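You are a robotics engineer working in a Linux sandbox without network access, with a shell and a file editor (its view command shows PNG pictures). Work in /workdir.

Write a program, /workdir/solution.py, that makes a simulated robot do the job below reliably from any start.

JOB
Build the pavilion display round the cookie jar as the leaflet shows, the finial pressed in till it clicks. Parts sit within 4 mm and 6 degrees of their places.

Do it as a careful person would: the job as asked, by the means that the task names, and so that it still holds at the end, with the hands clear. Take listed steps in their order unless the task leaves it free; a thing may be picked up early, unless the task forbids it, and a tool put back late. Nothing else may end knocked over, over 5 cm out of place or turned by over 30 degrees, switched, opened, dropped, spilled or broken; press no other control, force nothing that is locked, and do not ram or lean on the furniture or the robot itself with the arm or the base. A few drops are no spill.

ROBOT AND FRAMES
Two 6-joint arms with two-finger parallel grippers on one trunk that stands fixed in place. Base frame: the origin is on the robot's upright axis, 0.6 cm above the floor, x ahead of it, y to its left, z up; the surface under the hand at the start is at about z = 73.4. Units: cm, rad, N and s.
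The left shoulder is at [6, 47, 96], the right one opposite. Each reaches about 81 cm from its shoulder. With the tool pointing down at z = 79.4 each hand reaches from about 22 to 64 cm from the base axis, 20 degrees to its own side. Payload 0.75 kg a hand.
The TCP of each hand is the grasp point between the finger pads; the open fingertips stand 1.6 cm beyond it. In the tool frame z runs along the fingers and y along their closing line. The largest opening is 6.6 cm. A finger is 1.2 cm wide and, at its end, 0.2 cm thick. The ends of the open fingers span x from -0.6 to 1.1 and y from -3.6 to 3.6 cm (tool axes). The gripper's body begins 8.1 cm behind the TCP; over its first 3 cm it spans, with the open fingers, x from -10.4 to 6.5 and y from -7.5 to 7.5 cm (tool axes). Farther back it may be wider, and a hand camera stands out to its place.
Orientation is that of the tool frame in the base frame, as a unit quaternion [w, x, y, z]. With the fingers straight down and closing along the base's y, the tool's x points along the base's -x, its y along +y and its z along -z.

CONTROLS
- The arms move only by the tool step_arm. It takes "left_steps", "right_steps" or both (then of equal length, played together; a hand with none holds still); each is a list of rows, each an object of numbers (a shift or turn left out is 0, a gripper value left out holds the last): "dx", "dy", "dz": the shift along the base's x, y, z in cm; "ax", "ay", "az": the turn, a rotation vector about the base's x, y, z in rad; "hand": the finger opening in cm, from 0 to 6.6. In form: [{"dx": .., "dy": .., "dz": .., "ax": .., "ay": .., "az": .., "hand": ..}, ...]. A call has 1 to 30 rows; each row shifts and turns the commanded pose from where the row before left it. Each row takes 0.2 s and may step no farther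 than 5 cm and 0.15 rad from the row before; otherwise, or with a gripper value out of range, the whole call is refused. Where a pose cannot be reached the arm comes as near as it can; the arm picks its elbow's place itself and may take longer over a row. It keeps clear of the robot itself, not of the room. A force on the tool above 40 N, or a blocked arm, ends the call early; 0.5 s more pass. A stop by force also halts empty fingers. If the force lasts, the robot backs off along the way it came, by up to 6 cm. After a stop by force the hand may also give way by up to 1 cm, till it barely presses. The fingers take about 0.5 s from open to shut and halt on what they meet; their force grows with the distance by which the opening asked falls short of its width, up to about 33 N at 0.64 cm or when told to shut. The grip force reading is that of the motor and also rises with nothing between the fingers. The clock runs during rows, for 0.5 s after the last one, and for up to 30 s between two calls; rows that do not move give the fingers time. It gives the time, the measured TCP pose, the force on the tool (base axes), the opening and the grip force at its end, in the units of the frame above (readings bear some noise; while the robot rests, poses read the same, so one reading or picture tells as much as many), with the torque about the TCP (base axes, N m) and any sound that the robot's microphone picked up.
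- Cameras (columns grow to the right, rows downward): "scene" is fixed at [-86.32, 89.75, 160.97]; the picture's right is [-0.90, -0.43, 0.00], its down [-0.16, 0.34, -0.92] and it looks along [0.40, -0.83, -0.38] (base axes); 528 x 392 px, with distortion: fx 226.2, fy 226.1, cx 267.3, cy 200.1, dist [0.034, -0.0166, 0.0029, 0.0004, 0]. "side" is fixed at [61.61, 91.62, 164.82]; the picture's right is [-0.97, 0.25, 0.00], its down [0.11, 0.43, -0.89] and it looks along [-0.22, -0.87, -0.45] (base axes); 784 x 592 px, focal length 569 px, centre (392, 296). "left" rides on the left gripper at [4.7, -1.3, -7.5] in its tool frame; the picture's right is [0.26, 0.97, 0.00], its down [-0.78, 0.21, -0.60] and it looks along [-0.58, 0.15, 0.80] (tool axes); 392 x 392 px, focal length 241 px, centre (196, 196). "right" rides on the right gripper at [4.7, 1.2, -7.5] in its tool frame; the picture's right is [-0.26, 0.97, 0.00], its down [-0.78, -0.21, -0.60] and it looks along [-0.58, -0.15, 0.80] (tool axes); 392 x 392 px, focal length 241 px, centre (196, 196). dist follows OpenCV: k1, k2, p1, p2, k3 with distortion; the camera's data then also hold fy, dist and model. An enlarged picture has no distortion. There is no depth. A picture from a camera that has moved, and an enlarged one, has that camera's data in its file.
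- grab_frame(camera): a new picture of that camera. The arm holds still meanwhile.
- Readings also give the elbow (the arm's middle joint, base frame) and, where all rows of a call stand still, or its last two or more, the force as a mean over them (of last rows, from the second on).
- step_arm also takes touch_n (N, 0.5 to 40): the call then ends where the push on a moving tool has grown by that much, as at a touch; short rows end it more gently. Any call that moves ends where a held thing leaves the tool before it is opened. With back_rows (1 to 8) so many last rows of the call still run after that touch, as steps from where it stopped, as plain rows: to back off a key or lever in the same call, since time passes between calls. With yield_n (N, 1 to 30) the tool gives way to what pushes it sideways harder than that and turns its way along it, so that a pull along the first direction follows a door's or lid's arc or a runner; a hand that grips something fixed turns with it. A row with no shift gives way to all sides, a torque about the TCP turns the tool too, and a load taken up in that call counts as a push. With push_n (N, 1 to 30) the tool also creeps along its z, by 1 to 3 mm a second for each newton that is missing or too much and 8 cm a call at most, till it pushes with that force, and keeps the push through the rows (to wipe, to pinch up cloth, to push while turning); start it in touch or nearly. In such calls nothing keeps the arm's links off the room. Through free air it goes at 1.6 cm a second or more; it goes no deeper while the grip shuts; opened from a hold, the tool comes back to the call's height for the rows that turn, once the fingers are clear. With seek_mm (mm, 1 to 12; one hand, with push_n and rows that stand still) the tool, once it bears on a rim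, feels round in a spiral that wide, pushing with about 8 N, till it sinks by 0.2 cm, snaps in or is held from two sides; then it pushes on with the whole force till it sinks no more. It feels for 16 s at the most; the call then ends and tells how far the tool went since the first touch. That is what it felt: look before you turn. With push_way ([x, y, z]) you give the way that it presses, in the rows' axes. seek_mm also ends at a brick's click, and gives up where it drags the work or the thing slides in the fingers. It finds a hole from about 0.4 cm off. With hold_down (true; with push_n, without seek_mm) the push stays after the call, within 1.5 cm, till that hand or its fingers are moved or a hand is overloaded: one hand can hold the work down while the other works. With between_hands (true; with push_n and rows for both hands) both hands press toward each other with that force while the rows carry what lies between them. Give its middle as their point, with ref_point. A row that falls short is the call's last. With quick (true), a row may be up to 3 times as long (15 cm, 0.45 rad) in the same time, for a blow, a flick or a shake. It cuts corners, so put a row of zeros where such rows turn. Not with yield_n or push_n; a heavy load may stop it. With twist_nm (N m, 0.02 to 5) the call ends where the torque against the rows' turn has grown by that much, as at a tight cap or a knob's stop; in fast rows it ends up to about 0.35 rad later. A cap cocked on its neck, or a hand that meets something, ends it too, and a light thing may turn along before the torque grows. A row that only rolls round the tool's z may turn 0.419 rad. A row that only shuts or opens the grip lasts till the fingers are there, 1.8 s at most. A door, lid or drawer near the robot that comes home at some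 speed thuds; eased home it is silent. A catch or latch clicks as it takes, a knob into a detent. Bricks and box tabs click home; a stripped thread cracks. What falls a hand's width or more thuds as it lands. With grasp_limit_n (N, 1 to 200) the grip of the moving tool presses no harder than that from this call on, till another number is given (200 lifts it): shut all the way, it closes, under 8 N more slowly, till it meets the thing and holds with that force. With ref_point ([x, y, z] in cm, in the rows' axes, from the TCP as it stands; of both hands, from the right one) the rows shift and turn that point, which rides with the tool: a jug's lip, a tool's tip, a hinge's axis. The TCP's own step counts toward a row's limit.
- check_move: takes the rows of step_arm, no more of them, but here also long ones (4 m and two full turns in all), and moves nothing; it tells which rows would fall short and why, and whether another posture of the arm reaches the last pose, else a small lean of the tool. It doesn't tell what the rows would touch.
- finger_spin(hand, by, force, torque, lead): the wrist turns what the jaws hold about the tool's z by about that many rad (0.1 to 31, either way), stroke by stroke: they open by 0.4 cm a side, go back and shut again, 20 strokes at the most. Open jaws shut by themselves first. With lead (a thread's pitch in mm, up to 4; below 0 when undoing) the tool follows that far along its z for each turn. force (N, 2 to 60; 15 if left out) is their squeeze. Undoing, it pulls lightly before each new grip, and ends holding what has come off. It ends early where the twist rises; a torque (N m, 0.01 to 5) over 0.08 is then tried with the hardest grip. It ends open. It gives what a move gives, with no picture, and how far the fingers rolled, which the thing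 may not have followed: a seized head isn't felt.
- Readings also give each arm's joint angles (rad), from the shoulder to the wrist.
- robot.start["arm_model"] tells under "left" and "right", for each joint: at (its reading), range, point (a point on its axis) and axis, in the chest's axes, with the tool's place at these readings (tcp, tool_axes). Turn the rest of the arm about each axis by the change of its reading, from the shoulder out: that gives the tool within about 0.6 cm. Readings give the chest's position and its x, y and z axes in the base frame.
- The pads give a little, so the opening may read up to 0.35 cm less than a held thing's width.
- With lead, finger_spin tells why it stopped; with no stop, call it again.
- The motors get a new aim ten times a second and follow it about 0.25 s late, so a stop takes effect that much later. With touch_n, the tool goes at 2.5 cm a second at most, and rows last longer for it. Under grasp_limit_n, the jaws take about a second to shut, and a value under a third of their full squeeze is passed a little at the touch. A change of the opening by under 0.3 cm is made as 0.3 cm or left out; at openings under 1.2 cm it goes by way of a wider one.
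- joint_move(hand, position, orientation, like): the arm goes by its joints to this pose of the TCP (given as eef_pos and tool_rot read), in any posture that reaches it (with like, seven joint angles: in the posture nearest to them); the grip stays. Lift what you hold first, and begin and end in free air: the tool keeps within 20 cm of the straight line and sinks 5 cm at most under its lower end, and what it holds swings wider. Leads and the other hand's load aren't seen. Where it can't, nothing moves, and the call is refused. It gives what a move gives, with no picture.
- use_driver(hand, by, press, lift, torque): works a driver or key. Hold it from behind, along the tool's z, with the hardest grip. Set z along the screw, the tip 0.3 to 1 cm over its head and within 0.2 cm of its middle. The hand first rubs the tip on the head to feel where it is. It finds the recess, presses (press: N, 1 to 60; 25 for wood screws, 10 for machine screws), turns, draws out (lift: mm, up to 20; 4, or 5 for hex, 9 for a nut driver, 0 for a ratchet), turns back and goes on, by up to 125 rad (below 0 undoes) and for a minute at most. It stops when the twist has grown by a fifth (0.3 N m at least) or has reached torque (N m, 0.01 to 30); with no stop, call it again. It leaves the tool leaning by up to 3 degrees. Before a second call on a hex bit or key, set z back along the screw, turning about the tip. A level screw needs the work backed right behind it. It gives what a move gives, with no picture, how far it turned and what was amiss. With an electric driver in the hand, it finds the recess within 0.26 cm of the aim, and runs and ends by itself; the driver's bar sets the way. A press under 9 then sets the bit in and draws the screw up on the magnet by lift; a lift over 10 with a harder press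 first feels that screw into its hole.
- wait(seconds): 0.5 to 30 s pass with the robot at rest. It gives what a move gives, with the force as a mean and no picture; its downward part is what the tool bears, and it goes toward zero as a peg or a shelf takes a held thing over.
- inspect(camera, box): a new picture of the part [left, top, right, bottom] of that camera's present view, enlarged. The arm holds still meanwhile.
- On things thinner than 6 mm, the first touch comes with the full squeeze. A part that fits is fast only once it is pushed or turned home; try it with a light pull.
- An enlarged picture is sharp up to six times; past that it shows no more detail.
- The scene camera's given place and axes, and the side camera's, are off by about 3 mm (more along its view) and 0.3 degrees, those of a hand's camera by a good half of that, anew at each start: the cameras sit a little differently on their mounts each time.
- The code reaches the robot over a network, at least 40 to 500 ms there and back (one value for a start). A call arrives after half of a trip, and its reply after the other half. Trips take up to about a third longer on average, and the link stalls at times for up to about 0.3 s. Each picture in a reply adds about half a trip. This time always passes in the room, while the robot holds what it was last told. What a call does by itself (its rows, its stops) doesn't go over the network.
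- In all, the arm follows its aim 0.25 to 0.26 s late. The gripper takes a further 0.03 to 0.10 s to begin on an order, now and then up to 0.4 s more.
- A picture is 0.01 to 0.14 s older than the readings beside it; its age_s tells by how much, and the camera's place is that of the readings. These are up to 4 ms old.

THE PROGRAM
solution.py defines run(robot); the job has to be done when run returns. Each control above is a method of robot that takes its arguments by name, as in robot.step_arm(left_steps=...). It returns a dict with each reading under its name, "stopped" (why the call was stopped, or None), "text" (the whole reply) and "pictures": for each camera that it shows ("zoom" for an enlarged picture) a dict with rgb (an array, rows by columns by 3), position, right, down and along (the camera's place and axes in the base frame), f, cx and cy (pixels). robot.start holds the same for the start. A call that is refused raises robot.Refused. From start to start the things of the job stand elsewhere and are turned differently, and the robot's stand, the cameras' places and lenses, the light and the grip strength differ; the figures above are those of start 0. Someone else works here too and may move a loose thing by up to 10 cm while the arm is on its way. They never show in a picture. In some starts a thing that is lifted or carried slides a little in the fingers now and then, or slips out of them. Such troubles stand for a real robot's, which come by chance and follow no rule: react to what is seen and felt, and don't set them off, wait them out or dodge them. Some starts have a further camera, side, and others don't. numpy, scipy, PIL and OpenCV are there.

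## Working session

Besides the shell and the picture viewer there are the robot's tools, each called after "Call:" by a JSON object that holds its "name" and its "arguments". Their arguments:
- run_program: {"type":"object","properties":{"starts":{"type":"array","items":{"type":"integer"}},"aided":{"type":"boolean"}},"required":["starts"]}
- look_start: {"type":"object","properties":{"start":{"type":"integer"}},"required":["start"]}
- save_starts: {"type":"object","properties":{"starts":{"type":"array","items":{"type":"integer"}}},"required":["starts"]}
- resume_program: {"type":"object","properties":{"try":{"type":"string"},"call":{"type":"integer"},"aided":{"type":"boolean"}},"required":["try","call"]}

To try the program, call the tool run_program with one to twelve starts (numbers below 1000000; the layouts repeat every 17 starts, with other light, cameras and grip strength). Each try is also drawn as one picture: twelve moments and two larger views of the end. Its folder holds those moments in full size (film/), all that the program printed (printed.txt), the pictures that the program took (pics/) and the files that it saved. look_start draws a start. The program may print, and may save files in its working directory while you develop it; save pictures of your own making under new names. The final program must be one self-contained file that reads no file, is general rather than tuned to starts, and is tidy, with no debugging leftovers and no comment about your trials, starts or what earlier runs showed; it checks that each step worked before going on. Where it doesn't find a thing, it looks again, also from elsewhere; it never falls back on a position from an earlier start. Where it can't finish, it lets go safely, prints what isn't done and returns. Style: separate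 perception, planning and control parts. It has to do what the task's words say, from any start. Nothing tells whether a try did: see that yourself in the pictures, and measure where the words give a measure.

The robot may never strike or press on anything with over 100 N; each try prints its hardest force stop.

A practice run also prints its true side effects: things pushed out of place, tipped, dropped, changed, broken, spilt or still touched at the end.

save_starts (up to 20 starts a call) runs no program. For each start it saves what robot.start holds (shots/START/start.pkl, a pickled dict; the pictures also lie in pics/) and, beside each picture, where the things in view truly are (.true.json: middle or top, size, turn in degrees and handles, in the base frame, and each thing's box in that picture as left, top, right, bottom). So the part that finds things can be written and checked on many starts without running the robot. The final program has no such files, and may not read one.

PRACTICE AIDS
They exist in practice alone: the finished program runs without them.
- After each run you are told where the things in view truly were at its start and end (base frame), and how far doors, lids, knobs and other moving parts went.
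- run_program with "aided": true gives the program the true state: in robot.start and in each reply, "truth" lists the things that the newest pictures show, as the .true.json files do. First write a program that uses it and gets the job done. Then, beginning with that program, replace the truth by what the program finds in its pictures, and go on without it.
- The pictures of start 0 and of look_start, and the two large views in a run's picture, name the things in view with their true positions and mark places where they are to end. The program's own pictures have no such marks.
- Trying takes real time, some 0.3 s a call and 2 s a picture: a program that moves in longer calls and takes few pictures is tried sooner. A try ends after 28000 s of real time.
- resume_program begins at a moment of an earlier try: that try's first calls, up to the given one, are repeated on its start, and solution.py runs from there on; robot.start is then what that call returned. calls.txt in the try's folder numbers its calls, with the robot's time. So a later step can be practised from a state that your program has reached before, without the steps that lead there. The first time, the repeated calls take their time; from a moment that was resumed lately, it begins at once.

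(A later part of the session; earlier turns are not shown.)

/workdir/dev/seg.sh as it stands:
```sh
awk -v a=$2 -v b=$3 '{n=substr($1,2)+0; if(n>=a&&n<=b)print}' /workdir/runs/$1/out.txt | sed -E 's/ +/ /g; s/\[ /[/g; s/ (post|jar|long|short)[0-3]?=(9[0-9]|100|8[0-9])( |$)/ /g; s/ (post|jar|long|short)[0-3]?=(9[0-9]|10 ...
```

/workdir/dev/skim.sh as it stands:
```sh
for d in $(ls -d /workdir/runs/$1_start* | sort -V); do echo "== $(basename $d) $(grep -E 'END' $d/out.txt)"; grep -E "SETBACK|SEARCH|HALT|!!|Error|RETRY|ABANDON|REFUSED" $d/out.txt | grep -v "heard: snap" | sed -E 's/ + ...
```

```bash
cd /workdir; cat src/60_control* src/65_handling* src/70_job*
```

```text
# =============================================================================
# Control: moving one arm
# =============================================================================


class Setback(Exception):
    """A step did not work, and may be tried anew."""


class Arm:
    """Drives one arm, against the friction in its joints, to where the world believes it should be."""

    # How far a joint's command must lead its reading, at least, to move it up or down its range.
    # To raise the arm, the shoulder needs more lead for each centimetre of reach: its droop.
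    LEAD_UP = np.radians([0.1, -0.4, 0.15, 0.12, 0.12, 0.12])
    LEAD_DOWN = np.radians([-0.1, 0.15, -0.5, -0.12, -0.12, -0.12])
    DROOPS = np.radians([0.03, 0.07])
    GREATEST_LEAD = np.radians([0.8, 4.5, 2.2, 1.3, 1.3, 1.3])
    AT_REST, HARDEST_PRESS = 0.0012, 35
    ROW_SHIFT, ROW_TURN = 4.0, 0.13

    def __init__(self, robot, world, hand):
        self.robot, self.world, self.hand = robot, world, hand
        self.signs = np.array([-1, 1, 1, -1, 1, -1]) if hand.name == "left" else np.ones(6)
        self.clicked, self.adrift, self.droop = False, True, self.DROOPS.mean()
        self._read(robot.start)
        self.command = hand.readings

    @property
    def _reach(self):
        return norm((withdrawn(self.hand.world, HAND_LENGTH / 2)[:3, 3] - self.hand.shoulder)[:2])

    @property
    def _lead_down(self):
        return self.LEAD_DOWN - (0, self.droop * self._reach, 0, 0, 0, 0)

    def _read(self, reply):
        name = self.hand.name
        self.world.move(self.hand, np.delete(reply[name + "_joint angles"], 2) * self.signs)
        self.hand.opening = reply[name + "_width"]
        self.force = np.array(reply[name + "_contact_force"])
        self.clicked |= any(sound in reply["text"] for sound in ("click", "snap"))

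    def _call(self, control, **arguments):
        try:
            reply = control(**arguments)
        except self.robot.Refused as refusal:
            raise Setback(f"the {self.hand.name} arm refused a move") from refusal
        self._read(reply)
        return reply

    def anchor(self):
        """Sets the command anew, so that it is known exactly. Only for use in free air."""
        q = self.hand.readings + (self.LEAD_UP + self._lead_down) / 2
        T = forward(self.hand.shoulder, q)
        self._call(self.robot.joint_move, hand=self.hand.name, position=T[:3, 3].tolist(),
                   orientation=np.roll(Rotation.from_matrix(T[:3, :3]).as_quat(), 1).tolist(),
                   like=np.insert(q * self.signs, 2, 0).tolist())
        self.command, self.adrift = q, False

    def _send(self, commands, opening=None, **options):
        """Plays one row for each of the joint commands."""
        poses = [forward(self.hand.shoulder, q) for q in [self.command, *commands]]
        rows = [dict(zip(("dx", "dy", "dz", "ax", "ay", "az"), twist_to(A, B).tolist()))
                for A, B in zip(poses, poses[1:])]
        if opening is not None:
            rows[0]["hand"] = float(np.clip(opening, 0, WIDEST))
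        reply = self._call(self.robot.step_arm, **{self.hand.name + "_steps": rows}, **options)
        if reply["stopped"] or "out of reach" in reply["text"]:
            self.command, self.adrift = self.hand.readings, True
            raise Setback(f"the {self.hand.name} arm stopped short")
        self.command = commands[-1]

    def grip(self, opening):
        if abs(opening - self.hand.opening) > 0.3:
            self._send([self.command] * 2, opening)

    def release(self, opening):
        self.relax()
        self.grip(opening)

    def relax(self):
        """Stops pressing on whatever the tool bears on."""
        readings = self.hand.readings
        self._ramp(readings + np.clip(self.command - readings, self._lead_down, self.LEAD_UP))

    def _ramp(self, *commands):
        """Plays rows that lead through each of these joint commands."""
        self._send(np.vstack([np.linspace(a, b, 2 + int(np.abs(b - a).max() / 0.03))[1:]
                              for a, b in zip((self.command, *commands), commands)]))

    def follow(self, path, pace=1.0, **options):
        """Moves along a dense path of joints, easing in and out."""
        path = np.array(path) - self.hand.offsets
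        path += np.linspace(1, 0, len(path))[:, None] * (self.command - path[0])
        poses = [forward(self.hand.shoulder, q) for q in path]
        steps = np.array([twist_to(A, B) for A, B in zip(poses, poses[1:])])
        rows = np.r_[0, np.cumsum(np.max([norm(steps[:, :3]) / self.ROW_SHIFT, norm(steps[:, 3:]) / self.ROW_TURN,
                                          np.abs(np.diff(path, axis=0)).max(1) / self.ROW_TURN], axis=0))] / pace
        for share in np.array_split(np.linspace(0, rows[-1], 1000), int(rows[-1] / 25) + 1):
            speed = np.convolve(np.ones(int(np.ptp(share)) + 1), np.ones(3))
            marks = share[0] + np.ptp(share) * np.cumsum(np.r_[speed, 0]) / speed.sum()
            self._send(np.transpose([np.interp(marks, rows, joint) for joint in path.T]), **options)
        self.adrift |= (np.abs(self.command - self.hand.readings) > self.GREATEST_LEAD).any()

    def _error(self, target):
        error = self.hand.posture(target) - self.hand.joints
        if not np.abs(error).max() < 0.6:
            raise Setback(f"the {self.hand.name} arm cannot reach")
        return error

    def step_to(self, target):
        """One short move toward a pose of the tool."""
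        hand, error = self.hand, self._error(target)
        lead, lift = self.command - hand.readings, hand.readings[1]
        lead = np.where(error > self.AT_REST, np.maximum(lead, self.LEAD_UP), lead)
        lead = np.where(error < -self.AT_REST, np.minimum(lead, self._lead_down), lead)
        self._ramp(hand.readings + lead, hand.readings + lead + error)
        if hand.readings[1] < lift - 3 * self.AT_REST:
            droop = np.clip((hand.readings[1] - self.command[1]) / self._reach, *self.DROOPS)
            self.droop += 0.25 * (droop - self.droop)

    def settle(self, target, points, play):
        """Steps till points that ride on the tool are, sideways, within the play of their places at target."""
        for _ in range(8):
            off = apply(self.hand.tool.world, points) - apply(target, points)
            if norm(off[:, :2]).max() < play and np.abs(off[:, 2]).max() < 0.3:
                return True
            self.step_to(target)
        return False

    def glide(self, target, step, push=7.0):
        """Moves straight to a pose in short steps, unless something pushes back harder than push.

        It gives the distance that is left.
        """
        start = self.hand.tool.world
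        left = length = norm((target - start)[:3, 3])
        way = unit((target - start)[:3, 3])
        friction = 5 + 8 * norm(way[:2])
        for _ in range(int(length / step + push / 3) + 8):
            if left < 0.1 + 0.1 * step:
                break
            self.step_to(twisted(target, twist_to(target, start) * beyond(left, step) / length))
            before, left = left, (target - self.hand.tool.world)[:3, 3] @ way
            if -self.force @ way > friction + push and before - left < 0.6 * min(before, step):
                self.relax()
                break
        return left

    def press(self, depth):
        """Presses straight down, ever harder but no deeper than this, till something clicks; tells whether it did."""
        start = self.hand.tool.world
        for _ in range(40):
            sunk = (start - self.hand.tool.world)[2, 3]
            if self.clicked or sunk > depth or norm(self.force) > self.HARDEST_PRESS:
                break
            self._ramp(self.command + self._error(shifted(start, -(sunk + 0.25) * UP)))
        self.relax()
        return self.clicked


# =============================================================================
# Control: looking about, and picking up, setting down and drawing along the parts
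# =============================================================================


class Handler:
    """Carries out planned moves and strokes with both arms, and checks each by sight and touch."""

    JUST_GRIPPED = spread((0.2, 0.04, 0.2), (0.012, 0.04, 0.012))
    # Where to aim, try after try, from where a seat seems to be: x is along the line of sight.
    PROBES = 0.17 * np.array([0 * X, 0 * X, X, -X, Y, -Y])

    def __init__(self, robot, world):
        self.world, self.vision = world, Vision(robot, world)
        self.arms = {hand: Arm(robot, world, hand) for hand in world.hands}

    @property
    def clicked(self):
        """Whether a click was heard since the last part was taken up."""
        return any(arm.clicked for arm in self.arms.values())

    # ---- Getting about

    def travel(self, hand, goal):
        """Takes a hand to a posture, if there is a clear route; tells whether there was."""
        arm, path = self.arms[hand], route(self.world, hand, goal) if in_range(hand, goal, 0.8) else None
        if path is not None:
            arm.follow(path, 0.6 if self.world.held_by(hand) else 1.0)
            if arm.adrift:
                arm.anchor()
        return path is not None

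    def park(self, hand):
        """Draws an arm back; the other one makes way if it has to."""
        return (np.abs(PARKED - hand.joints).max() < 0.1 or self.travel(hand, PARKED)
                or self.travel(self.world.other(hand), PARKED) and self.travel(hand, PARKED))

    def reach(self, hand, goal):
        """Takes a hand to a posture, with the other arm out of its way."""
        self.park(self.world.other(hand))
        if not self.travel(hand, goal):
            raise Setback(f"the {hand.name} arm has no clear way")

    def recover(self):
        """Notes what has left the fingers, and frees an arm that was stopped."""
        for hand, arm in self.arms.items():
            with suppress(Setback):
                if arm.adrift:
                    arm.follow(straight(hand, hand.joints, 5 * UP), 0.3)
            with suppress(Setback):
                if arm.adrift:
                    arm.anchor()
            if self.world.held_by(hand) and hand.opening < 0.35:
                self.world.lose(self.world.held_by(hand))

    # ---- Looking

    def wake(self):
        """Raises both arms from where they start, and parks them."""
        for hand, arm in self.arms.items():
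            arm.anchor()
            arm.follow(straight(hand, hand.joints, max(self.world.level + TALLEST + 4 - hand.world[2, 3], 1) * UP))
        for hand, arm in self.arms.items():
            arm.follow(np.linspace(hand.joints, PARKED, 30))

    def look(self, hand, spot, elevation=1.35):
        """Looks at a spot on the table from high up; gives the picture, or None if the hand cannot see it."""
        posture = lookout(self.world, hand, spot, elevation)
        if posture is None:
            return None
        self.reach(hand, posture)
        self.arms[hand].grip(WIDEST)
        picture = self.vision.shoot(hand)
        self.vision.review(picture)
        return picture

    def survey(self):
        """Looks over the whole table, and gives the pictures."""
        pictures = [self.look(hand, *beat) for hand in self.world.hands[::-1] for beat in BEATS[hand.name]]
        return [picture for picture in pictures if picture]

    def search(self, part):
        """Looks from one place after another till a lost thing is found."""
        for hand, spot in search_spots(self.world, part):
            if not part.known:
                self.look(hand, spot)

    def confirm(self, hand, part):
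        """Makes sure that a part ahead of a hand is still where the hand is going."""
        before = part.world
        seen = self.vision.review(self.vision.shoot(hand))
        change = twist_to(before, part.world)
        missed = [link for link in part.chain() if isinstance(link, Part) and link not in seen]
        if part in missed and part.known:
            self.world.lose(missed[-1])
        if part in missed or norm(change[:3]) > 2 or norm(change[3:]) > 0.3:
            raise Setback(f"the {part.kind.name} is not where it was")

    def post_watcher(self, move):
        """Brings the free hand's camera to where it sees a move's end from the side; None if it cannot."""
        watcher = self.world.other(move.hand)
        for posture in watching_postures(self.world, move):
            self.arms[watcher].grip(WIDEST)
            if self.travel(watcher, posture):
                self.vision.review(self.vision.shoot(watcher))
                return watcher
        return None

    def pictures(self, move, watcher):
        pictures = [self.vision.shoot(move.hand)]
        if watcher:
            pictures.insert(0, self.vision.zoom(watcher, scene_of(self.world, move), 1))
        return pictures

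    def measure(self, move, watcher):
        """Looks at a held part and at its seat, with its own hand's camera and the watcher's."""
        seen = self.vision.watch(move.part, move.base, self.pictures(move, watcher))
        if move.part not in seen:
            raise Setback(f"the {move.part.kind.name} does not show in the fingers")
        if watcher and len(seen) == 1:
            self.world.lose(move.base)
            raise Setback(f"the {move.base.kind.name} is not where it was")

    # ---- Moving parts

    def carry(self, move):
        """Makes a move. A part that cannot be set down as planned is put back."""
        part = move.part
        back = last = move._replace(base=part.parent, place=part.local)
        self.take(move)
        for leg in (move, move, back, back):
            try:
                self.lift(last)
                last = leg
                self.lay_down(leg) if leg.base is self.world.table else self.seat(leg)
                break
            except Setback:
                self.recover()
                if part.parent is not move.hand.tool:
                    raise
        else:
            self.abandon(move)
        if last is back:
            raise Setback(f"the {part.kind.name} could not be set down where it should go")

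    def approach(self, move):
        """Brings the open fingers round a part."""
        hand, part, arm, kind = move.hand, move.part, self.arms[move.hand], move.part.kind

        def tool(back):
            return withdrawn(part.world @ move.grasp, back)

        self.reach(hand, hand.posture(tool(standoff(kind))))
        arm.grip(move.opening)
        for back in (standoff(kind) - 2, 0):
            self.confirm(hand, part)
            arm.settle(tool((tool(0) - hand.tool.world)[:3, 3] @ tool(0)[:3, 2]), [FINGERTIP], 0.3)
            if arm.glide(tool(back), 0.9) > 0.45:
                self.look_again(move)
                raise Setback(f"the fingers met something on the way to the {kind.name}")
        arm.settle(tool(0), [FINGERTIP], 0.15)

    def take(self, move):
        """Shuts the fingers on a part."""
        hand, part, arm = move.hand, move.part, self.arms[move.hand]
        self.approach(move)
        arm.grip(0)
        if abs(hand.opening - move.width) > 0.5:
            arm.grip(move.opening)
            self.look_again(move)
            raise Setback(f"the fingers missed the {part.kind.name}")
        slip = twist_to(pose(), inverse(hand.tool.world) @ part.world @ move.grasp) * (1, 0, 1, 0, 1, 0)
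        self.world.put(part, hand.tool, hand.tool.world @ twisted(pose(), slip) @ inverse(move.grasp), self.JUST_GRIPPED)
        for each in self.arms.values():
            each.clicked = False

    def back_off(self, move):
        """Draws the open fingers back from a move's part."""
        self.arms[move.hand].glide(withdrawn(move.hand.tool.world, standoff(move.part.kind)), 1.7, 15)

    def look_again(self, move):
        """Leaves a part that could not be taken, and checks it and its neighbours from above."""
        self.back_off(move)
        self.look(move.hand, move.part.middle)

    def lift(self, move):
        """Raises a held part clear of a move's end, if it is there."""
        off = misfit(self.world, move)
        if norm(off[:, :2]).min() < 3:
            rise = beyond(entry_depth(self.world, move) + 1.3, off[:, 2].min())
            self.arms[move.hand].glide(shifted(move.hand.tool.world, rise * UP), 0.7, 15)

    def lay_down(self, move):
        world, hand, part, arm = self.world, move.hand, move.part, self.arms[move.hand]
        self.vision.watch(part, None, self.pictures(move, None))
        self.reach(hand, hand.posture(holding(world, move, HOVER)))
        self.vision.watch(part, None, self.pictures(move, None))
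        arm.glide(holding(world, move, 0.6), 0.9)
        if not self.lower(move):
            raise Setback(f"something lies under the {part.kind.name}")
        arm.release(move.opening)
        world.put_on_table(part, part.kind.resting(part.world, world.level), 0.3, 0.1)
        self.back_off(move)
        self.confirm(hand, part)

    def seat(self, move):
        """Brings a held part over its seat, first above all that stands there, and works it in."""
        world, hand, part = self.world, move.hand, move.part
        high, low = hover_heights(world, move)
        self.vision.watch(part, None, self.pictures(move, None))
        self.reach(hand, hand.posture(holding(world, move, high)))
        before = move.base.world
        watcher = self.post_watcher(move)
        if not move.base.known or norm(twist_to(before, move.base.world) * (1, 1, 1, 8, 8, 8)) > 3:
            raise Setback(f"the {move.base.kind.name} is not where it was")
        self.arms[hand].glide(holding(world, move, low), 2.5)
        sight = heading(part.middle - (watcher or hand).camera.world[:3, 3])
        for aside in self.PROBES @ rot_z(sight).T:
            self.measure(move, watcher)
            if self.insert(move, watcher, aside):
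                return self.let_go(move, watcher)
            self.lift(move)
        raise Setback(f"the {part.kind.name} would not go in")

    def insert(self, move, watcher, aside):
        """Lines a held part up just over its seat, starts it in, and takes it home if it has entered."""
        world, arm, part, kind = self.world, self.arms[move.hand], move.part, move.part.kind

        def aim(height):
            return shifted(holding(world, move, kind.lead + height), aside)

        arm.settle(aim(max(misfit(world, move)[:, 2].mean() - kind.lead, 1)), apply(part.local, kind.mates), 0.4)
        arm.glide(aim(0.6), 1.2)
        self.measure(move, watcher)
        arm.settle(aim(0.35), apply(part.local, kind.mates), kind.play)
        arm.glide(aim(-0.45), 0.3, 4)
        self.measure(move, watcher)
        off = misfit(world, move)
        return norm(off[:, :2]).max() < 0.5 and off[:, 2].max() < kind.lead - 0.15 and self.lower(move)

    def lower(self, move):
        """Lowers a held part till it bears; tells whether that is at its place."""
        self.arms[move.hand].glide(holding(self.world, move, -0.25), 0.5, 4)
        return misfit(self.world, move)[:, 2].mean() < 0.35

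    def let_go(self, move, watcher):
        """Opens the fingers, draws them back, and checks that the part sits in its seat."""
        world, part, arm = self.world, move.part, self.arms[move.hand]
        clicked = part.kind is FINIAL and arm.press(0.3)
        arm.release(move.opening)
        world.put(part, move.base, destination(world, move), Vision.UNSETTLED)
        part.seat = move.place if clicked else None
        self.back_off(move)
        pictures = self.pictures(move, watcher)
        self.vision.watch(None, move.base, pictures)
        verdicts = [self.vision.track(part, picture) for picture in pictures]
        if not clicked and (False in verdicts or True not in verdicts):
            world.lose(part)
            raise Setback(f"the {part.kind.name} does not show where it was put")
        if not clicked and not fits(world, move):
            raise Setback(f"the {part.kind.name} is not home")
        world.put(part, move.base, destination(world, move), World.IN_SEAT)
        part.seat = move.place
        for picture in pictures:
            self.vision.track(part, picture)

    def press_home(self, move):
        """Narrows the fingers round the finial's spike, and presses on its shoulder till it clicks."""
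        arm = self.arms[move.hand]
        self.approach(move)
        arm.grip(move.width)
        if arm.glide(shifted(move.part.world @ move.grasp, -1.1 * UP), 0.3, 2) > 0.15:
            arm.press(0.6)
        arm.release(move.opening)
        self.back_off(move)
        if not self.clicked:
            raise Setback("the finial did not click")

    def abandon(self, move):
        """Lowers a held part onto whatever is below it, and lets go."""
        hand, arm = move.hand, self.arms[move.hand]
        with suppress(Setback):
            arm.glide(shifted(hand.tool.world, (self.world.level - move.part.skin[:, 2].min()) * UP), 0.5, 4)
        self.world.lose(move.part)
        arm.release(move.opening)
        self.back_off(move)

    def draw(self, stroke):
        """Bears on a part with the shut fingertips and draws it along the table."""
        hand, part, arm = stroke.hand, stroke.part, self.arms[stroke.hand]
        self.reach(hand, hand.posture(shifted(part.world @ stroke.tools[0], 4 * UP)))
        self.confirm(hand, part)
        arm.grip(0)
        tools = part.world @ stroke.tools
        arm.settle(shifted(tools[0], 3 * UP), [FINGERTIP], 0.2)
        arm.glide(shifted(tools[0], -0.3 * UP), 0.5, 4)
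        path = hand.posture(shifted(tools, (hand.tool.world - tools[0])[:3, 3]))
        part.local = shifted(part.local, stroke.shift)
        self.world.lose(part)
        arm.adrift = True
        arm.follow(path, 0.1, push_n=4, push_way=[0, 0, -1])
        self.recover()


# =============================================================================
# The job
# =============================================================================


class Builder:
    """Works through the leaflet, one seat at a time."""

    MOVES_PER_STEP, SETBACKS_PER_STEP = 16, 7

    def __init__(self, robot):
        self.world = new_world(robot.start)
        self.handler = Handler(robot, self.world)
        self.vain_searches, self.setbacks = Counter(), 0

    def build(self):
        self.persist(self.take_stock)
        self.persist(self.site_plinth)
        for kind, seats in STEPS.items():
            if kind is POST:
                with suppress(Setback):
                    self.persist(self.stage_parts)
            for remaining in reversed(range(len(seats))):
                self.persist(self.fill, kind, remaining)
        self.persist(self.click_finial)

    def persist(self, step, *arguments):
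        """Repeats a step till it says that it is done."""
        self.setbacks = 0
        for _ in range(self.MOVES_PER_STEP):
            try:
                if step(*arguments):
                    return
            except Setback:
                self.handler.recover()
                self.setbacks += 1
                if self.setbacks == self.SETBACKS_PER_STEP:
                    raise
        raise Setback("a step made no headway")

    def find_lost(self, needed):
        """Searches for each lost thing once, and up to three times if its kind is needed."""
        for part in self.world.parts:
            if part.parent is None and self.vain_searches[part] < (3 if part.kind in needed else 1):
                self.handler.search(part)
                self.vain_searches[part] += 1
            if part.known:
                del self.vain_searches[part]
        if not self.world.plinth.known:
            raise Setback("the plinth cannot be found")

    def take_stock(self):
        self.handler.wake()
        pictures = self.handler.survey()
        self.find_lost([PLINTH])
        self.world.brink = brink(self.world, pictures)
        return True

    def site_plinth(self):
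        """Makes one move toward having the plinth within reach; tells whether no more is to be done."""
        self.find_lost([PLINTH])
        shift, in_the_way = better_site(self.world)
        if in_the_way:
            action = clearing_move(self.world, in_the_way[0], shift)
        else:
            action = plinth_stroke(self.world, shift) if shift.any() else None
        if action:
            self.perform(action)
        return action is None

    def stage_parts(self):
        """Makes one move toward having all parts where they stay within reach; tells whether no more is to be done."""
        self.find_lost([PLINTH])
        action = staging_action(self.world, self.setbacks)
        if action:
            self.perform(action)
        return action is None

    def fill(self, kind, remaining):
        """Makes one move toward seating a kind of part; tells whether only so many of its seats remain empty."""
        if self.undone().count(kind.name) > remaining:
            self.find_lost([PLINTH, kind, HOLDER] if kind is POST else [PLINTH, kind])
            action = next_action(self.world, kind, self.setbacks)
            if action is None:
                raise Setback(f"no {kind.name} can be {'brought to its seat' if loose(self.world, kind) else 'found'}")
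            self.perform(action)
        return self.undone().count(kind.name) <= remaining

    def click_finial(self):
        """Makes one move toward having the finial pressed home; tells whether it has clicked."""
        if self.undone():
            self.fill(FINIAL, 0)
        elif not self.handler.clicked:
            move = pressing_move(self.world, self.world.of_kind(FINIAL)[0], self.setbacks)
            if move is None:
                raise Setback("no hand can bear on the finial")
            self.handler.press_home(move)
        return self.handler.clicked

    def perform(self, action):
        (self.handler.carry if isinstance(action, Move) else self.handler.draw)(action)

    def stand_back(self):
        for hand in self.world.hands:
            try:
                self.handler.park(hand)
            except Setback:
                self.handler.recover()

    def undone(self):
        return [kind.name for kind, seats in STEPS.items() for seat in seats if not filled(self.world, seat)]


def run(robot):
    builder = Builder(robot)
    try:
        builder.build()
        print("The pavilion is built, and the finial has clicked in.")
    except Setback as setback:
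        print(f"Stopped, because {setback}. Not done: {', '.join([*builder.undone(), 'the click'])}.")
    builder.stand_back()
```

```bash
cd /workdir; sh dev/skim.sh 022 | grep -A1 -E "1021|1025" | tr ';' '\n' | cut -c1-200; cat runs/022_start1021/printed.txt | tail -5; ls runs/022_start1025 | head -20; ls shots | tr '\n' ' '
```

```text
== 022_start1021 [745] END t=950 real=1535 cpu=61
[104] SEARCH long1 [59.28 -6.21 74.9 ]
[742] !! step_arm stopped in row 2 (right hand): the held thing left the tool
 the commanded pose is now the m
[742] SETBACK the right arm stopped short
[743] !! step_arm stopped in row 3 (right hand): the held thing left the tool
 the commanded pose is now the m
[743] SETBACK the right arm stopped short

--
== 022_start1025 [1520] END t=1747 real=2446 cpu=151
[47] SEARCH steep [ 30.06 -46.84 79.42]
[97] SETBACK the short beam is not where it was
[97] SEARCH short1 [66.04 20.41 75.48]
[233] RETRY post0
[252] RETRY post0
[270] RETRY post0
[350] RETRY post2
[364] RETRY post2
[377] RETRY post2
[391] RETRY post2
[406] RETRY post2
[420] RETRY post2
[422] SETBACK the post would not go in
[577] RETRY long1
[593] RETRY long1
[608] RETRY long1
[623] RETRY long1
[639] RETRY long1
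[657] RETRY long1
[660] SETBACK the long beam would not go in
[679] RETRY long1
[696] RETRY long1
[713] RETRY long1
[729] RETRY long1
[755] RETRY long1
[773] RETRY long1
[776] SETBACK the long beam would not go in
[790] SETBACK the long beam could not be set down where it should go
[828] RETRY long1
[847] RETRY long1
[871] RETRY long1
[887] RETRY long1
[902] RETRY long1
[922] RETRY long1
[925] SETBACK the long beam would not go in
[944] RETRY long1
[963] RETRY long1
[986] RETRY long1
[1004] RETRY long1
[1029] RETRY long1
[1051] RETRY long1
[1057] SETBACK the long beam would not go in
[1073] SETBACK the long beam could not be set down where it should go
[1116] RETRY long1
[1139] RETRY long1

The pavilion is built, and the finial has clicked in.
calls.txt
f0008.jpg
f0009.jpg
f0010.jpg
f0011.jpg
f0012.jpg
f0013.jpg
f0014.jpg
f0016.jpg
f0017.jpg
f0018.jpg
f0020.jpg
f0022.jpg
f0024.jpg
f0026.jpg
f0027.jpg
f0028.jpg
f0029.jpg
f0030.jpg
f0032.jpg
0 1 10 11 12 13 14 15 16 17 170000 170001 170002 170003 170004 170005 170006 170007 170008 170009 170010 170011 170012 170013 170014 170015 170016 18 2 20 21 22 23 24 25 26 27 3 30 32 34 35 36 37 38 39 4 40 41 42 43 44 45 46 47 48 49 5 50 51 52 53 54 55 56 57 58 59 6 60 61 7 8 850000 850001 850005 9 
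```

```bash
cd /workdir; sh dev/seg.sh 022_start1021 715 750 230; tail -5 runs/022_start1021/calls.txt | cut -c1-300
```

```text
[715] see #715l plinth=94w wide=100 steep=99 #714r plinth=95w/0.16(0.4,1.4,-0.0) wide=100 steep=96
[715] see #715l finial=95/0.17(0.5,0.2,-0.0) #714r finial=100 #715l finial=93 #714r finial=95
[715] DONE [0.14 -0.03 0.03 -0. -0. 0. ]
[715] PRESS finial right cost 0.0 lean 0.00>0.00 open 3.0 at [36.19 -24.79 104.11] to plinth [0. 0. 28.7] t=912 real=1335 cpu=60
[719] see #719r plinth=94w/0.16(0.4,1.4,-0.0) wide=98 steep=71 holder=99w finial=94
[721] glide -0.26 2 [-0.12 -0.11 -0.28] [8.2 7. 5.3]
[722] see #722r plinth=93w wide=99 steep=73 holder=100w finial=94
[725] glide -0.31 3 [-0.14 -0.05 -0.31] [8.4 6.6 4.2]
[728] settle True 3 [-0.05 0.03 0.1 ]
[732] glide 1.01 3 [-0.1 0.01 0.95] [6.2 2.7 11.8]
[741] !! step_arm None ['heard: snap']
[742] !! step_arm stopped in row 2 (right hand): the held thing left the tool; the commanded pose is now the measured one ['stopped in row 2 (right hand): the held thing left the tool; the commanded pose is now the measured one']
[742] SETBACK the right arm stopped short
[743] !! step_arm stopped in row 3 (right hand): the held thing left the tool; the commanded pose is now the measured one ['stopped in row 3 (right hand): the held thing left the tool; the commanded pose is now the measured one']
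[743] SETBACK the right arm stopped short
[743] anchor right [0. 0. 0. 0. 0. 0.]
[745] BELIEF [('plinth', [36.26, -24.9, 75.58]), ('leafle', [79.37, -64.14, 87.49]), ('wide', [36.21, -24.92, 92.89]), ('steep', [36.18, -24.89, 98.28]), ('holder', [29.89, -1.93, 75.4]), ('post0', [29.19, -29.83, 83.15]), ('post1
[745] END t=950 real=1535 cpu=61
741 942.6 s step_arm
742 944.4 s step_arm
743 945.8 s step_arm
744 946.5 s joint_move
745 950.0 s step_arm
```

```bash
cd /workdir; sh dev/seg.sh 022_start1025 545 625 200
```

```text
[545] settle True 1 [-0.09 0.06 -0.11]
[547] glide -0.10 2 [-0.05 0.06 -0.1 ] [-10.6 -13.5 1.9]
[548] see #548r holder=88 long1=93w short1=100w
[551] glide -0.12 3 [0.04 -0.03 -0.15] [-10.1 -14.4 4.4]
[552] held 1.48
[554] glide -0.05 2 [0.02 -0.03 0.05] [10.8 13. -5.9]
[554] SET long1 right cost 1.3 lean 0.45>0.45 open 3.8 at [45.22 5.85 76.82] to plinth [0. -5. 13.6] t=701 real=828 cpu=95
[555] see #555r long1=98w/0.24(0.3,0.1,-0.5)
[559] see #559l plinth=92w leafle=94w/0.19(0.6,0.2,-0.2) wide=89w steep=93w post3=91 long1=99w/0.23(0.4,0.2,-0.3) short0=100w finial=83w
[560] glide 0.08 1 [0.04 -0.03 -0.09] [3.1 1.7 -4.4]
[562] see #562l plinth=95w jar=98 long1=99w/0.16(0.3,0.1,-0.2) #561r plinth=96w/0.18(-0.9,0.6,-0.2) long1=98w/0.13(0.3,-0.1,-0.2)
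[562] misfit [-0.04 -0.25 6.75] [-0.14 -0.23 6.96] inhand [0.39 -0.07 -0.2 0.03 0. -0.02]
[564] glide -0.17 2 [-0.05 -0.06 -0.18] [1.7 2.6 3.8]
[566] see #566l plinth=95w jar=95 long1=97w/0.12(0.3,0.0,-0.2) #565r plinth=98w long1=100w/0.12(0.3,-0.2,-0.3)
[566] misfit [-0.04 -0.21 4.16] [-0.08 -0.2 4.21] inhand [0.55 -0.08 -0.19 0.03 0.01 -0.02]
[570] settle True 4 [0. 0.03 0. ]
[575] glide 0.35 5 [0.01 0.13 0.24] [2.8 0.8 6.4]
[577] see #577l plinth=96w jar=100 long1=100w/0.23(0.3,-0.0,-0.2) #576r plinth=98w long1=99w/0.11(0.3,-0.2,-0.3)
[577] misfit [0.04 0.12 3.77] [0.01 0.12 3.79] inhand [0.6 -0.08 -0.26 0.04 0.01 -0.02]
[577] RETRY long1
[580] glide -0.17 3 [0.08 0.01 0.17] [0.6 -0.6 -6.1]
[582] see #582l plinth=96w jar=98 long1=98w/0.12(0.3,-0.1,-0.3) #581r plinth=100w long1=100w/0.08(0.3,-0.2,-0.3)
[582] misfit [0.05 0.14 5.25] [0.05 0.14 5.31] inhand [0.56 -0.08 -0.19 0.04 0.02 -0.02]
[583] glide -0.03 1 [-0.12 0.12 -0.04] [1.9 0.9 5.2]
[585] see #585l plinth=95w jar=98 long1=99w/0.20(0.3,-0.1,-0.3) #584r plinth=97w long1=100w/0.09(0.3,-0.2,-0.3)
[585] misfit [-0.1 0.1 4.49] [-0.04 0.08 4.58] inhand [0.61 -0.08 -0.26 0.04 0.01 -0.02]
[586] settle True 1 [0.01 -0.1 -0. ]
[591] glide 0.39 5 [0.09 0.09 0.32] [0.3 0.6 8.1]
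[593] see #593l plinth=96w jar=99 long1=98w/0.17(0.3,-0.1,-0.3) #592r plinth=98w long1=100w/0.09(0.3,-0.3,-0.3)
[593] misfit [0.05 0.03 3.75] [-0. 0.05 3.79] inhand [0.69 -0.08 -0.29 0.04 0.02 -0.02]
[593] RETRY long1
[596] glide -0.04 3 [0.04 0.02 0.04] [0. -0.2 -6.5]
[598] see #598l plinth=95w jar=98 long1=100w/0.16(0.2,-0.1,-0.3) #597r plinth=98w long1=100w/0.09(0.2,-0.2,-0.2)
[598] misfit [0.11 0.14 5.3 ] [0.06 0.15 5.33] inhand [0.6 -0.07 -0.28 0.04 0.02 -0.02]
[599] glide 0.14 1 [-0.13 0.18 0.09] [0.9 1.3 3.5]
[601] see #601l plinth=95w jar=97 long1=98w/0.21(0.3,0.1,-0.2) #600r plinth=98w long1=100w/0.06(0.3,-0.1,-0.3)
[601] misfit [-0.08 -0.01 4.42] [-0.08 -0.01 4.44] inhand [0.57 -0.08 -0.18 0.05 0.02 -0.02]
[602] settle True 1 [0.06 -0.05 -0.18]
[606] glide 0.23 4 [0.05 0.12 0.24] [2.1 -0.4 8.1]
[608] see #608l plinth=96w jar=97 long1=99w/0.19(0.3,-0.1,-0.2) #607r plinth=99w long1=100w/0.08(0.3,-0.3,-0.3)
[608] misfit [0.05 -0.04 3.77] [0.04 -0.04 3.82] inhand [0.6 -0.08 -0.26 0.05 0.03 -0.02]
[608] RETRY long1
[611] glide -0.08 3 [-0.03 0.08 0.08] [1.5 -0.1 -6.5]
[613] see #613l plinth=95w jar=99 long1=99w/0.20(0.3,-0.2,-0.3) #612r plinth=96w long1=100w/0.09(0.3,-0.2,-0.2)
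[613] misfit [0.03 0.12 5.44] [0.02 0.12 5.42] inhand [0.52 -0.07 -0.29 0.05 0.03 -0.02]
[614] glide 0.06 1 [-0.02 0.04 0.06] [0.4 0.9 4. ]
[616] see #616l plinth=92w jar=98 long1=97w/0.25(0.2,0.0,-0.2) #615r plinth=98w long1=99w/0.05(0.2,-0.1,-0.2)
[616] misfit [0.02 0.23 4.34] [-0.03 0.24 4.31] inhand [0.51 -0.08 -0.14 0.05 0.03 -0.02]
[621] glide 0.24 5 [0.03 0.02 0.24] [3.9 0.2 7. ]
[623] see #623l plinth=96w jar=100 long1=100w/0.17(0.3,-0.1,-0.2) #622r plinth=98w long1=99w/0.08(0.3,-0.3,-0.3)
[623] misfit [0.03 0.19 3.77] [0.01 0.19 3.81] inhand [0.56 -0.08 -0.24 0.05 0.04 -0.02]
[623] RETRY long1
```

```bash
cd /workdir; sh dev/seg.sh 022_start1025 1073 1175 200; grep -E "TAKE|SET |DONE|MOVE" runs/022_start1025/out.txt | sed -E 's/ +/ /g' | cut -c1-150
```

```text
[1073] see #1073r holder=75w long1=92w/0.86(-0.0,0.3,-0.1) short1=100w
[1073] SETBACK the long beam could not be set down where it should go
[1073] PICK long1 right cost 2.6 lean 0.60>0.60 open 3.8 at [45.4 7.68 75.46] to plinth [0. -5. 13.6] t=1178 real=1426 cpu=122
[1075] see #1075r holder=69w long1=92w short1=100w
[1077] settle True 2 [-0.05 0.14 -0.01]
[1079] glide 0.01 2 [0.07 -0. 0.03] [-10.8 -12.1 3. ]
[1080] see #1080r holder=86w long1=90w short1=100w
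[1084] glide -0.08 4 [-0.05 0.04 -0.08] [-11.2 -13.4 4.6]
[1085] held 1.48
[1089] glide -0.18 4 [0.15 0.04 0.18] [-1. -2.6 -6.1]
[1089] SET long1 right cost 2.6 lean 0.60>0.60 open 3.8 at [45.4 7.77 76.94] to plinth [0. -5. 13.6] t=1197 real=1435 cpu=123
[1090] see #1090r long1=96w/0.32(0.1,0.3,-0.4)
[1093] see #1093l plinth=93w/0.19(-0.8,0.6,-0.1) leafle?48w wide=90w steep=92w post3=88 long1=97w/0.20(0.3,0.3,-0.3) short0=100w finial=88w
[1094] glide 0.09 1 [-0.04 -0.05 -0.08] [8. 4.4 -2.8]
[1096] see #1096l plinth=94w jar=100 long1=100w/0.24(0.3,0.1,-0.2) #1095r plinth=88w/0.20(-0.9,0.6,-0.2) post3=76 long1=97w/0.19(0.3,-0.2,-0.2)
[1096] misfit [-0.09 -0.48 6.84] [-0.21 -0.45 7.05] inhand [0.44 -0.11 -0.27 0.03 -0.01 -0.02]
[1097] settle True 1 [-0.26 -0.15 0.04]
[1099] glide -0.29 2 [-0.18 -0.16 -0.32] [1.9 -0.5 4.2]
[1101] see #1101l plinth=93w jar=97 long1=90w/0.24(0.3,-0.0,-0.2) #1100r plinth=98w long1=99w/0.13(0.3,-0.3,-0.3)
[1101] misfit [-0.23 -0.23 3.9 ] [-0.24 -0.23 4. ] inhand [0.59 -0.12 -0.25 0.03 -0.01 -0.02]
[1104] settle True 3 [0.07 0.04 0.02]
[1112] glide 0.22 8 [0.06 0.07 0.26] [9.7 2.6 9.3]
[1114] see #1114l plinth=94w jar=97 long1=97w/0.22(0.3,-0.1,-0.3) #1113r plinth=97w long1=99w/0.08(0.3,-0.3,-0.3)
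[1114] misfit [0.02 0.04 3.75] [-0.03 0.05 3.74] inhand [0.64 -0.11 -0.34 0.04 0. -0.02]
[1116] glide 3.95 2 [-0.03 0.15 3.93] [10.3 3.3 8.9]
[1116] RETRY long1
[1120] glide -0.17 4 [0.06 -0.05 0.17] [-1.4 0. -5.8]
[1122] see #1122l plinth=95w jar=99 long1=100w/0.27(0.3,-0.1,-0.3) #1121r plinth=86w post3=69 long1=98w/0.12(0.3,-0.2,-0.3)
[1122] misfit [0.16 0.2 5.62] [0.04 0.22 5.65] inhand [0.48 -0.09 -0.34 0.04 0.02 -0.02]
[1124] glide -0.60 2 [-0.48 -0.19 -0.55] [2.4 0.1 5.3]
[1126] see #1126l plinth=94w jar=98 long1=98w/0.20(0.3,0.1,-0.2) #1125r plinth=90w post3?41 long1=99w/0.06(0.3,-0.1,-0.3)
[1126] misfit [-0.47 -0.19 3.82] [-0.4 -0.2 3.93] inhand [0.5 -0.09 -0.29 0.04 0.01 -0.02]
[1132] settle True 6 [0.06 -0.04 0.15]
[1137] glide 0.34 5 [0.15 0.07 0.34] [-0.3 -0.4 5. ]
[1139] see #1139l plinth=93w jar=99 long1=93w/0.19(0.3,-0.1,-0.3) #1138r plinth=98w long1=99w/0.06(0.3,-0.3,-0.3)
[1139] misfit [0.09 0. 3.78] [0.02 0.02 3.76] inhand [0.59 -0.09 -0.37 0.04 0.02 -0.02]
[1139] RETRY long1
[1142] glide 0.12 3 [-0.01 0. -0.12] [-0.3 -0.4 -6.4]
[1144] see #1144l plinth=95w jar=98 long1=99w/0.20(0.3,-0.1,-0.3) #1143r plinth=93w long1=99w/0.10(0.3,-0.2,-0.3)
[1144] misfit [0.14 0.1 5.21] [0.13 0.1 5.2 ] inhand [0.51 -0.08 -0.37 0.05 0.02 -0.02]
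[1145] glide 0.01 1 [-0.19 -0.17 0.11] [0.7 2. 2.2]
[1147] see #1147l plinth=95w jar=98 long1=97w/0.08(0.2,-0.1,-0.3) #1146r plinth=97w long1=99w/0.06(0.2,-0.2,-0.3)
[1147] misfit [-0.23 -0.37 4.51] [-0.2 -0.37 4.58] inhand [0.51 -0.09 -0.32 0.05 0.02 -0.02]
[1149] settle True 2 [0.01 -0.05 -0.16]
[1150] glide 0.04 1 [-0.29 -0.13 0.02] [1.7 0. 4. ]
[1152] see #1152l plinth=93w jar=100 long1=99w/0.23(0.3,-0.0,-0.3) #1151r plinth=97w long1=100w/0.08(0.3,-0.2,-0.3)
[1152] misfit [-0.17 -0.24 3.54] [-0.14 -0.24 3.53] inhand [0.4 -0.09 -0.26 0.04 0.02 -0.02]
[1161] glide 0.22 9 [0.12 0.04 0.23] [5.5 1. 6.3]
[1161] letgo [0.12 0.04 0.01] [0.15 0.04 -0.06]
[1167] glide -0.11 4 [-0.04 -0.12 0.05] [0.2 0.7 -5.7]
[1169] see #1169l plinth=94w #1168r plinth=89w post3?51 
[1169] see #1169l #1168r #1169l #1168r 
[1169] DONE [-0.02 0.04 0.02 0. -0. 0.01]
[1169] PICK long0 right cost 8.7 lean 0.90>0.90 open 3.8 at [70.63 -12.33 75.43] to plinth [0. 5. 13.6] t=1272 real=1516 cpu=127
[1172] see #1172r long0=100w
[1173] settle True 1 [-0.12 -0.18 -0.17]
[1175] glide 0.04 2 [0.06 -0.05 0.06] [-15. -3.6 4.3]
[66] SET jar right cost 0.1 lean 0.15>0.15 open 6.6 at [ 59.89 -27.36 79.1 ] to plinth [-0. -0. 2.] t=91 real=94 cpu=12
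[94] DONE [ 0.03 -0.03 -0. 0. 0. 0. ]
[152] SET post3 right cost 1.1 lean 0.59>0.60 open 3.8 at [38.03 10.39 85.99] to plinth [ 7. -5. 2.8] t=250 real=403 cpu=78
[183] DONE [-0.01 0.01 0. -0. 0. 0. ]
[205] SET post0 left cost 2.1 lean 0.60>0.60 open 3.8 at [40.16 23.91 86.09] to plinth [7. 5. 2.8] t=310 real=449 cpu=80
[300] DONE [-0.04 -0. 0.02 -0. -0. 0. ]
[323] SET post2 right cost 2.6 lean 0.74>0.75 open 3.8 at [38.28 14.97 86.06] to plinth [-7. -5. 2.8] t=437 real=572 cpu=85
[422] SET post2 right cost 2.6 lean 0.75>0.75 open 3.8 at [ 48.02 -27.51 86.43] to plinth [-7. -5. 2.8] t=527 real=686 cpu=88
[458] DONE [-0. -0.01 0.01 -0. -0. 0. ]
[481] SET post1 right cost 5.0 lean 0.91>0.90 open 3.8 at [39.43 19.42 86.52] to plinth [-7. 5. 2.8] t=603 real=748 cpu=90
[515] DONE [-0.02 -0.03 0.01 -0. -0. 0. ]
[554] SET long1 right cost 1.3 lean 0.45>0.45 open 3.8 at [45.22 5.85 76.82] to plinth [ 0. -5. 13.6] t=701 real=828 cpu=95
[660] SET long1 right cost 1.3 lean 0.44>0.45 open 3.8 at [ 49.4 -20.35 93.56] to plinth [ 0. -5. 13.6] t=792 real=954 cpu=101
[805] SET long1 right cost 2.0 lean 0.45>0.45 open 3.8 at [45.21 6.65 76.8 ] to plinth [-0. -5. 13.6] t=933 real=1122 cpu=109
[925] SET long1 right cost 2.0 lean 0.45>0.45 open 3.8 at [ 49.32 -20.36 93.51] to plinth [-0. -5. 13.6] t=1038 real=1274 cpu=115
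[1089] SET long1 right cost 2.6 lean 0.60>0.60 open 3.8 at [45.4 7.77 76.94] to plinth [ 0. -5. 13.6] t=1197 real=1435 cpu=123
[1169] DONE [-0.02 0.04 0.02 0. -0. 0.01]
[1187] SET long0 right cost 8.7 lean 0.90>0.90 open 3.8 at [ 70.55 -12.25 76.76] to plinth [ 0. 5. 13.6] t=1297 real=1527 cpu=127
[1220] DONE [-0.1 -0.01 0.03 0. -0. 0.01]
[1267] SET short1 right cost 1.6 lean 0.60>0.60 open 3.8 at [44.93 5.78 76.65] to plinth [ 7. -0. 15.2] t=1403 real=1611 cpu=136
[1301] DONE [-0.04 0.03 0.04 0. 0. 0.01]
[1345] SET short0 right cost 1.2 lean 0.60>0.60 open 3.8 at [42.23 -3.29 76.84] to plinth [-7. -0. 15.2] t=1511 real=1698 cpu=141
[1377] DONE [-0.12 -0.04 -0. 0. -0. 0.01]
[1392] SET wide right cost 0.3 lean 0.00>0.00 open 5.8 at [ 46.58 -45.18 78.59] to plinth [ 0. -0. 16.] t=1579 real=1763 cpu=143
[1420] DONE [-0.1 0.01 0.04 -0. -0. 0.01]
[1433] SET steep right cost 0.2 lean 0.00>0.00 open 3.7 at [ 29.07 -47.88 80.39] to plinth [-0. -0. 19.6] t=1630 real=1878 cpu=145
[1460] DONE [-0.15 0.1 0.01 0. -0. 0.01]
[1473] SET finial right cost 2.3 lean 0.60>0.97 open 3.8 at [ 60.11 -47.92 76.48] to plinth [-0. 0. 28.7] t=1686 real=1992 cpu=149
[1518] DONE [-0.17 0.06 0.01 -0. -0. 0. ]
```

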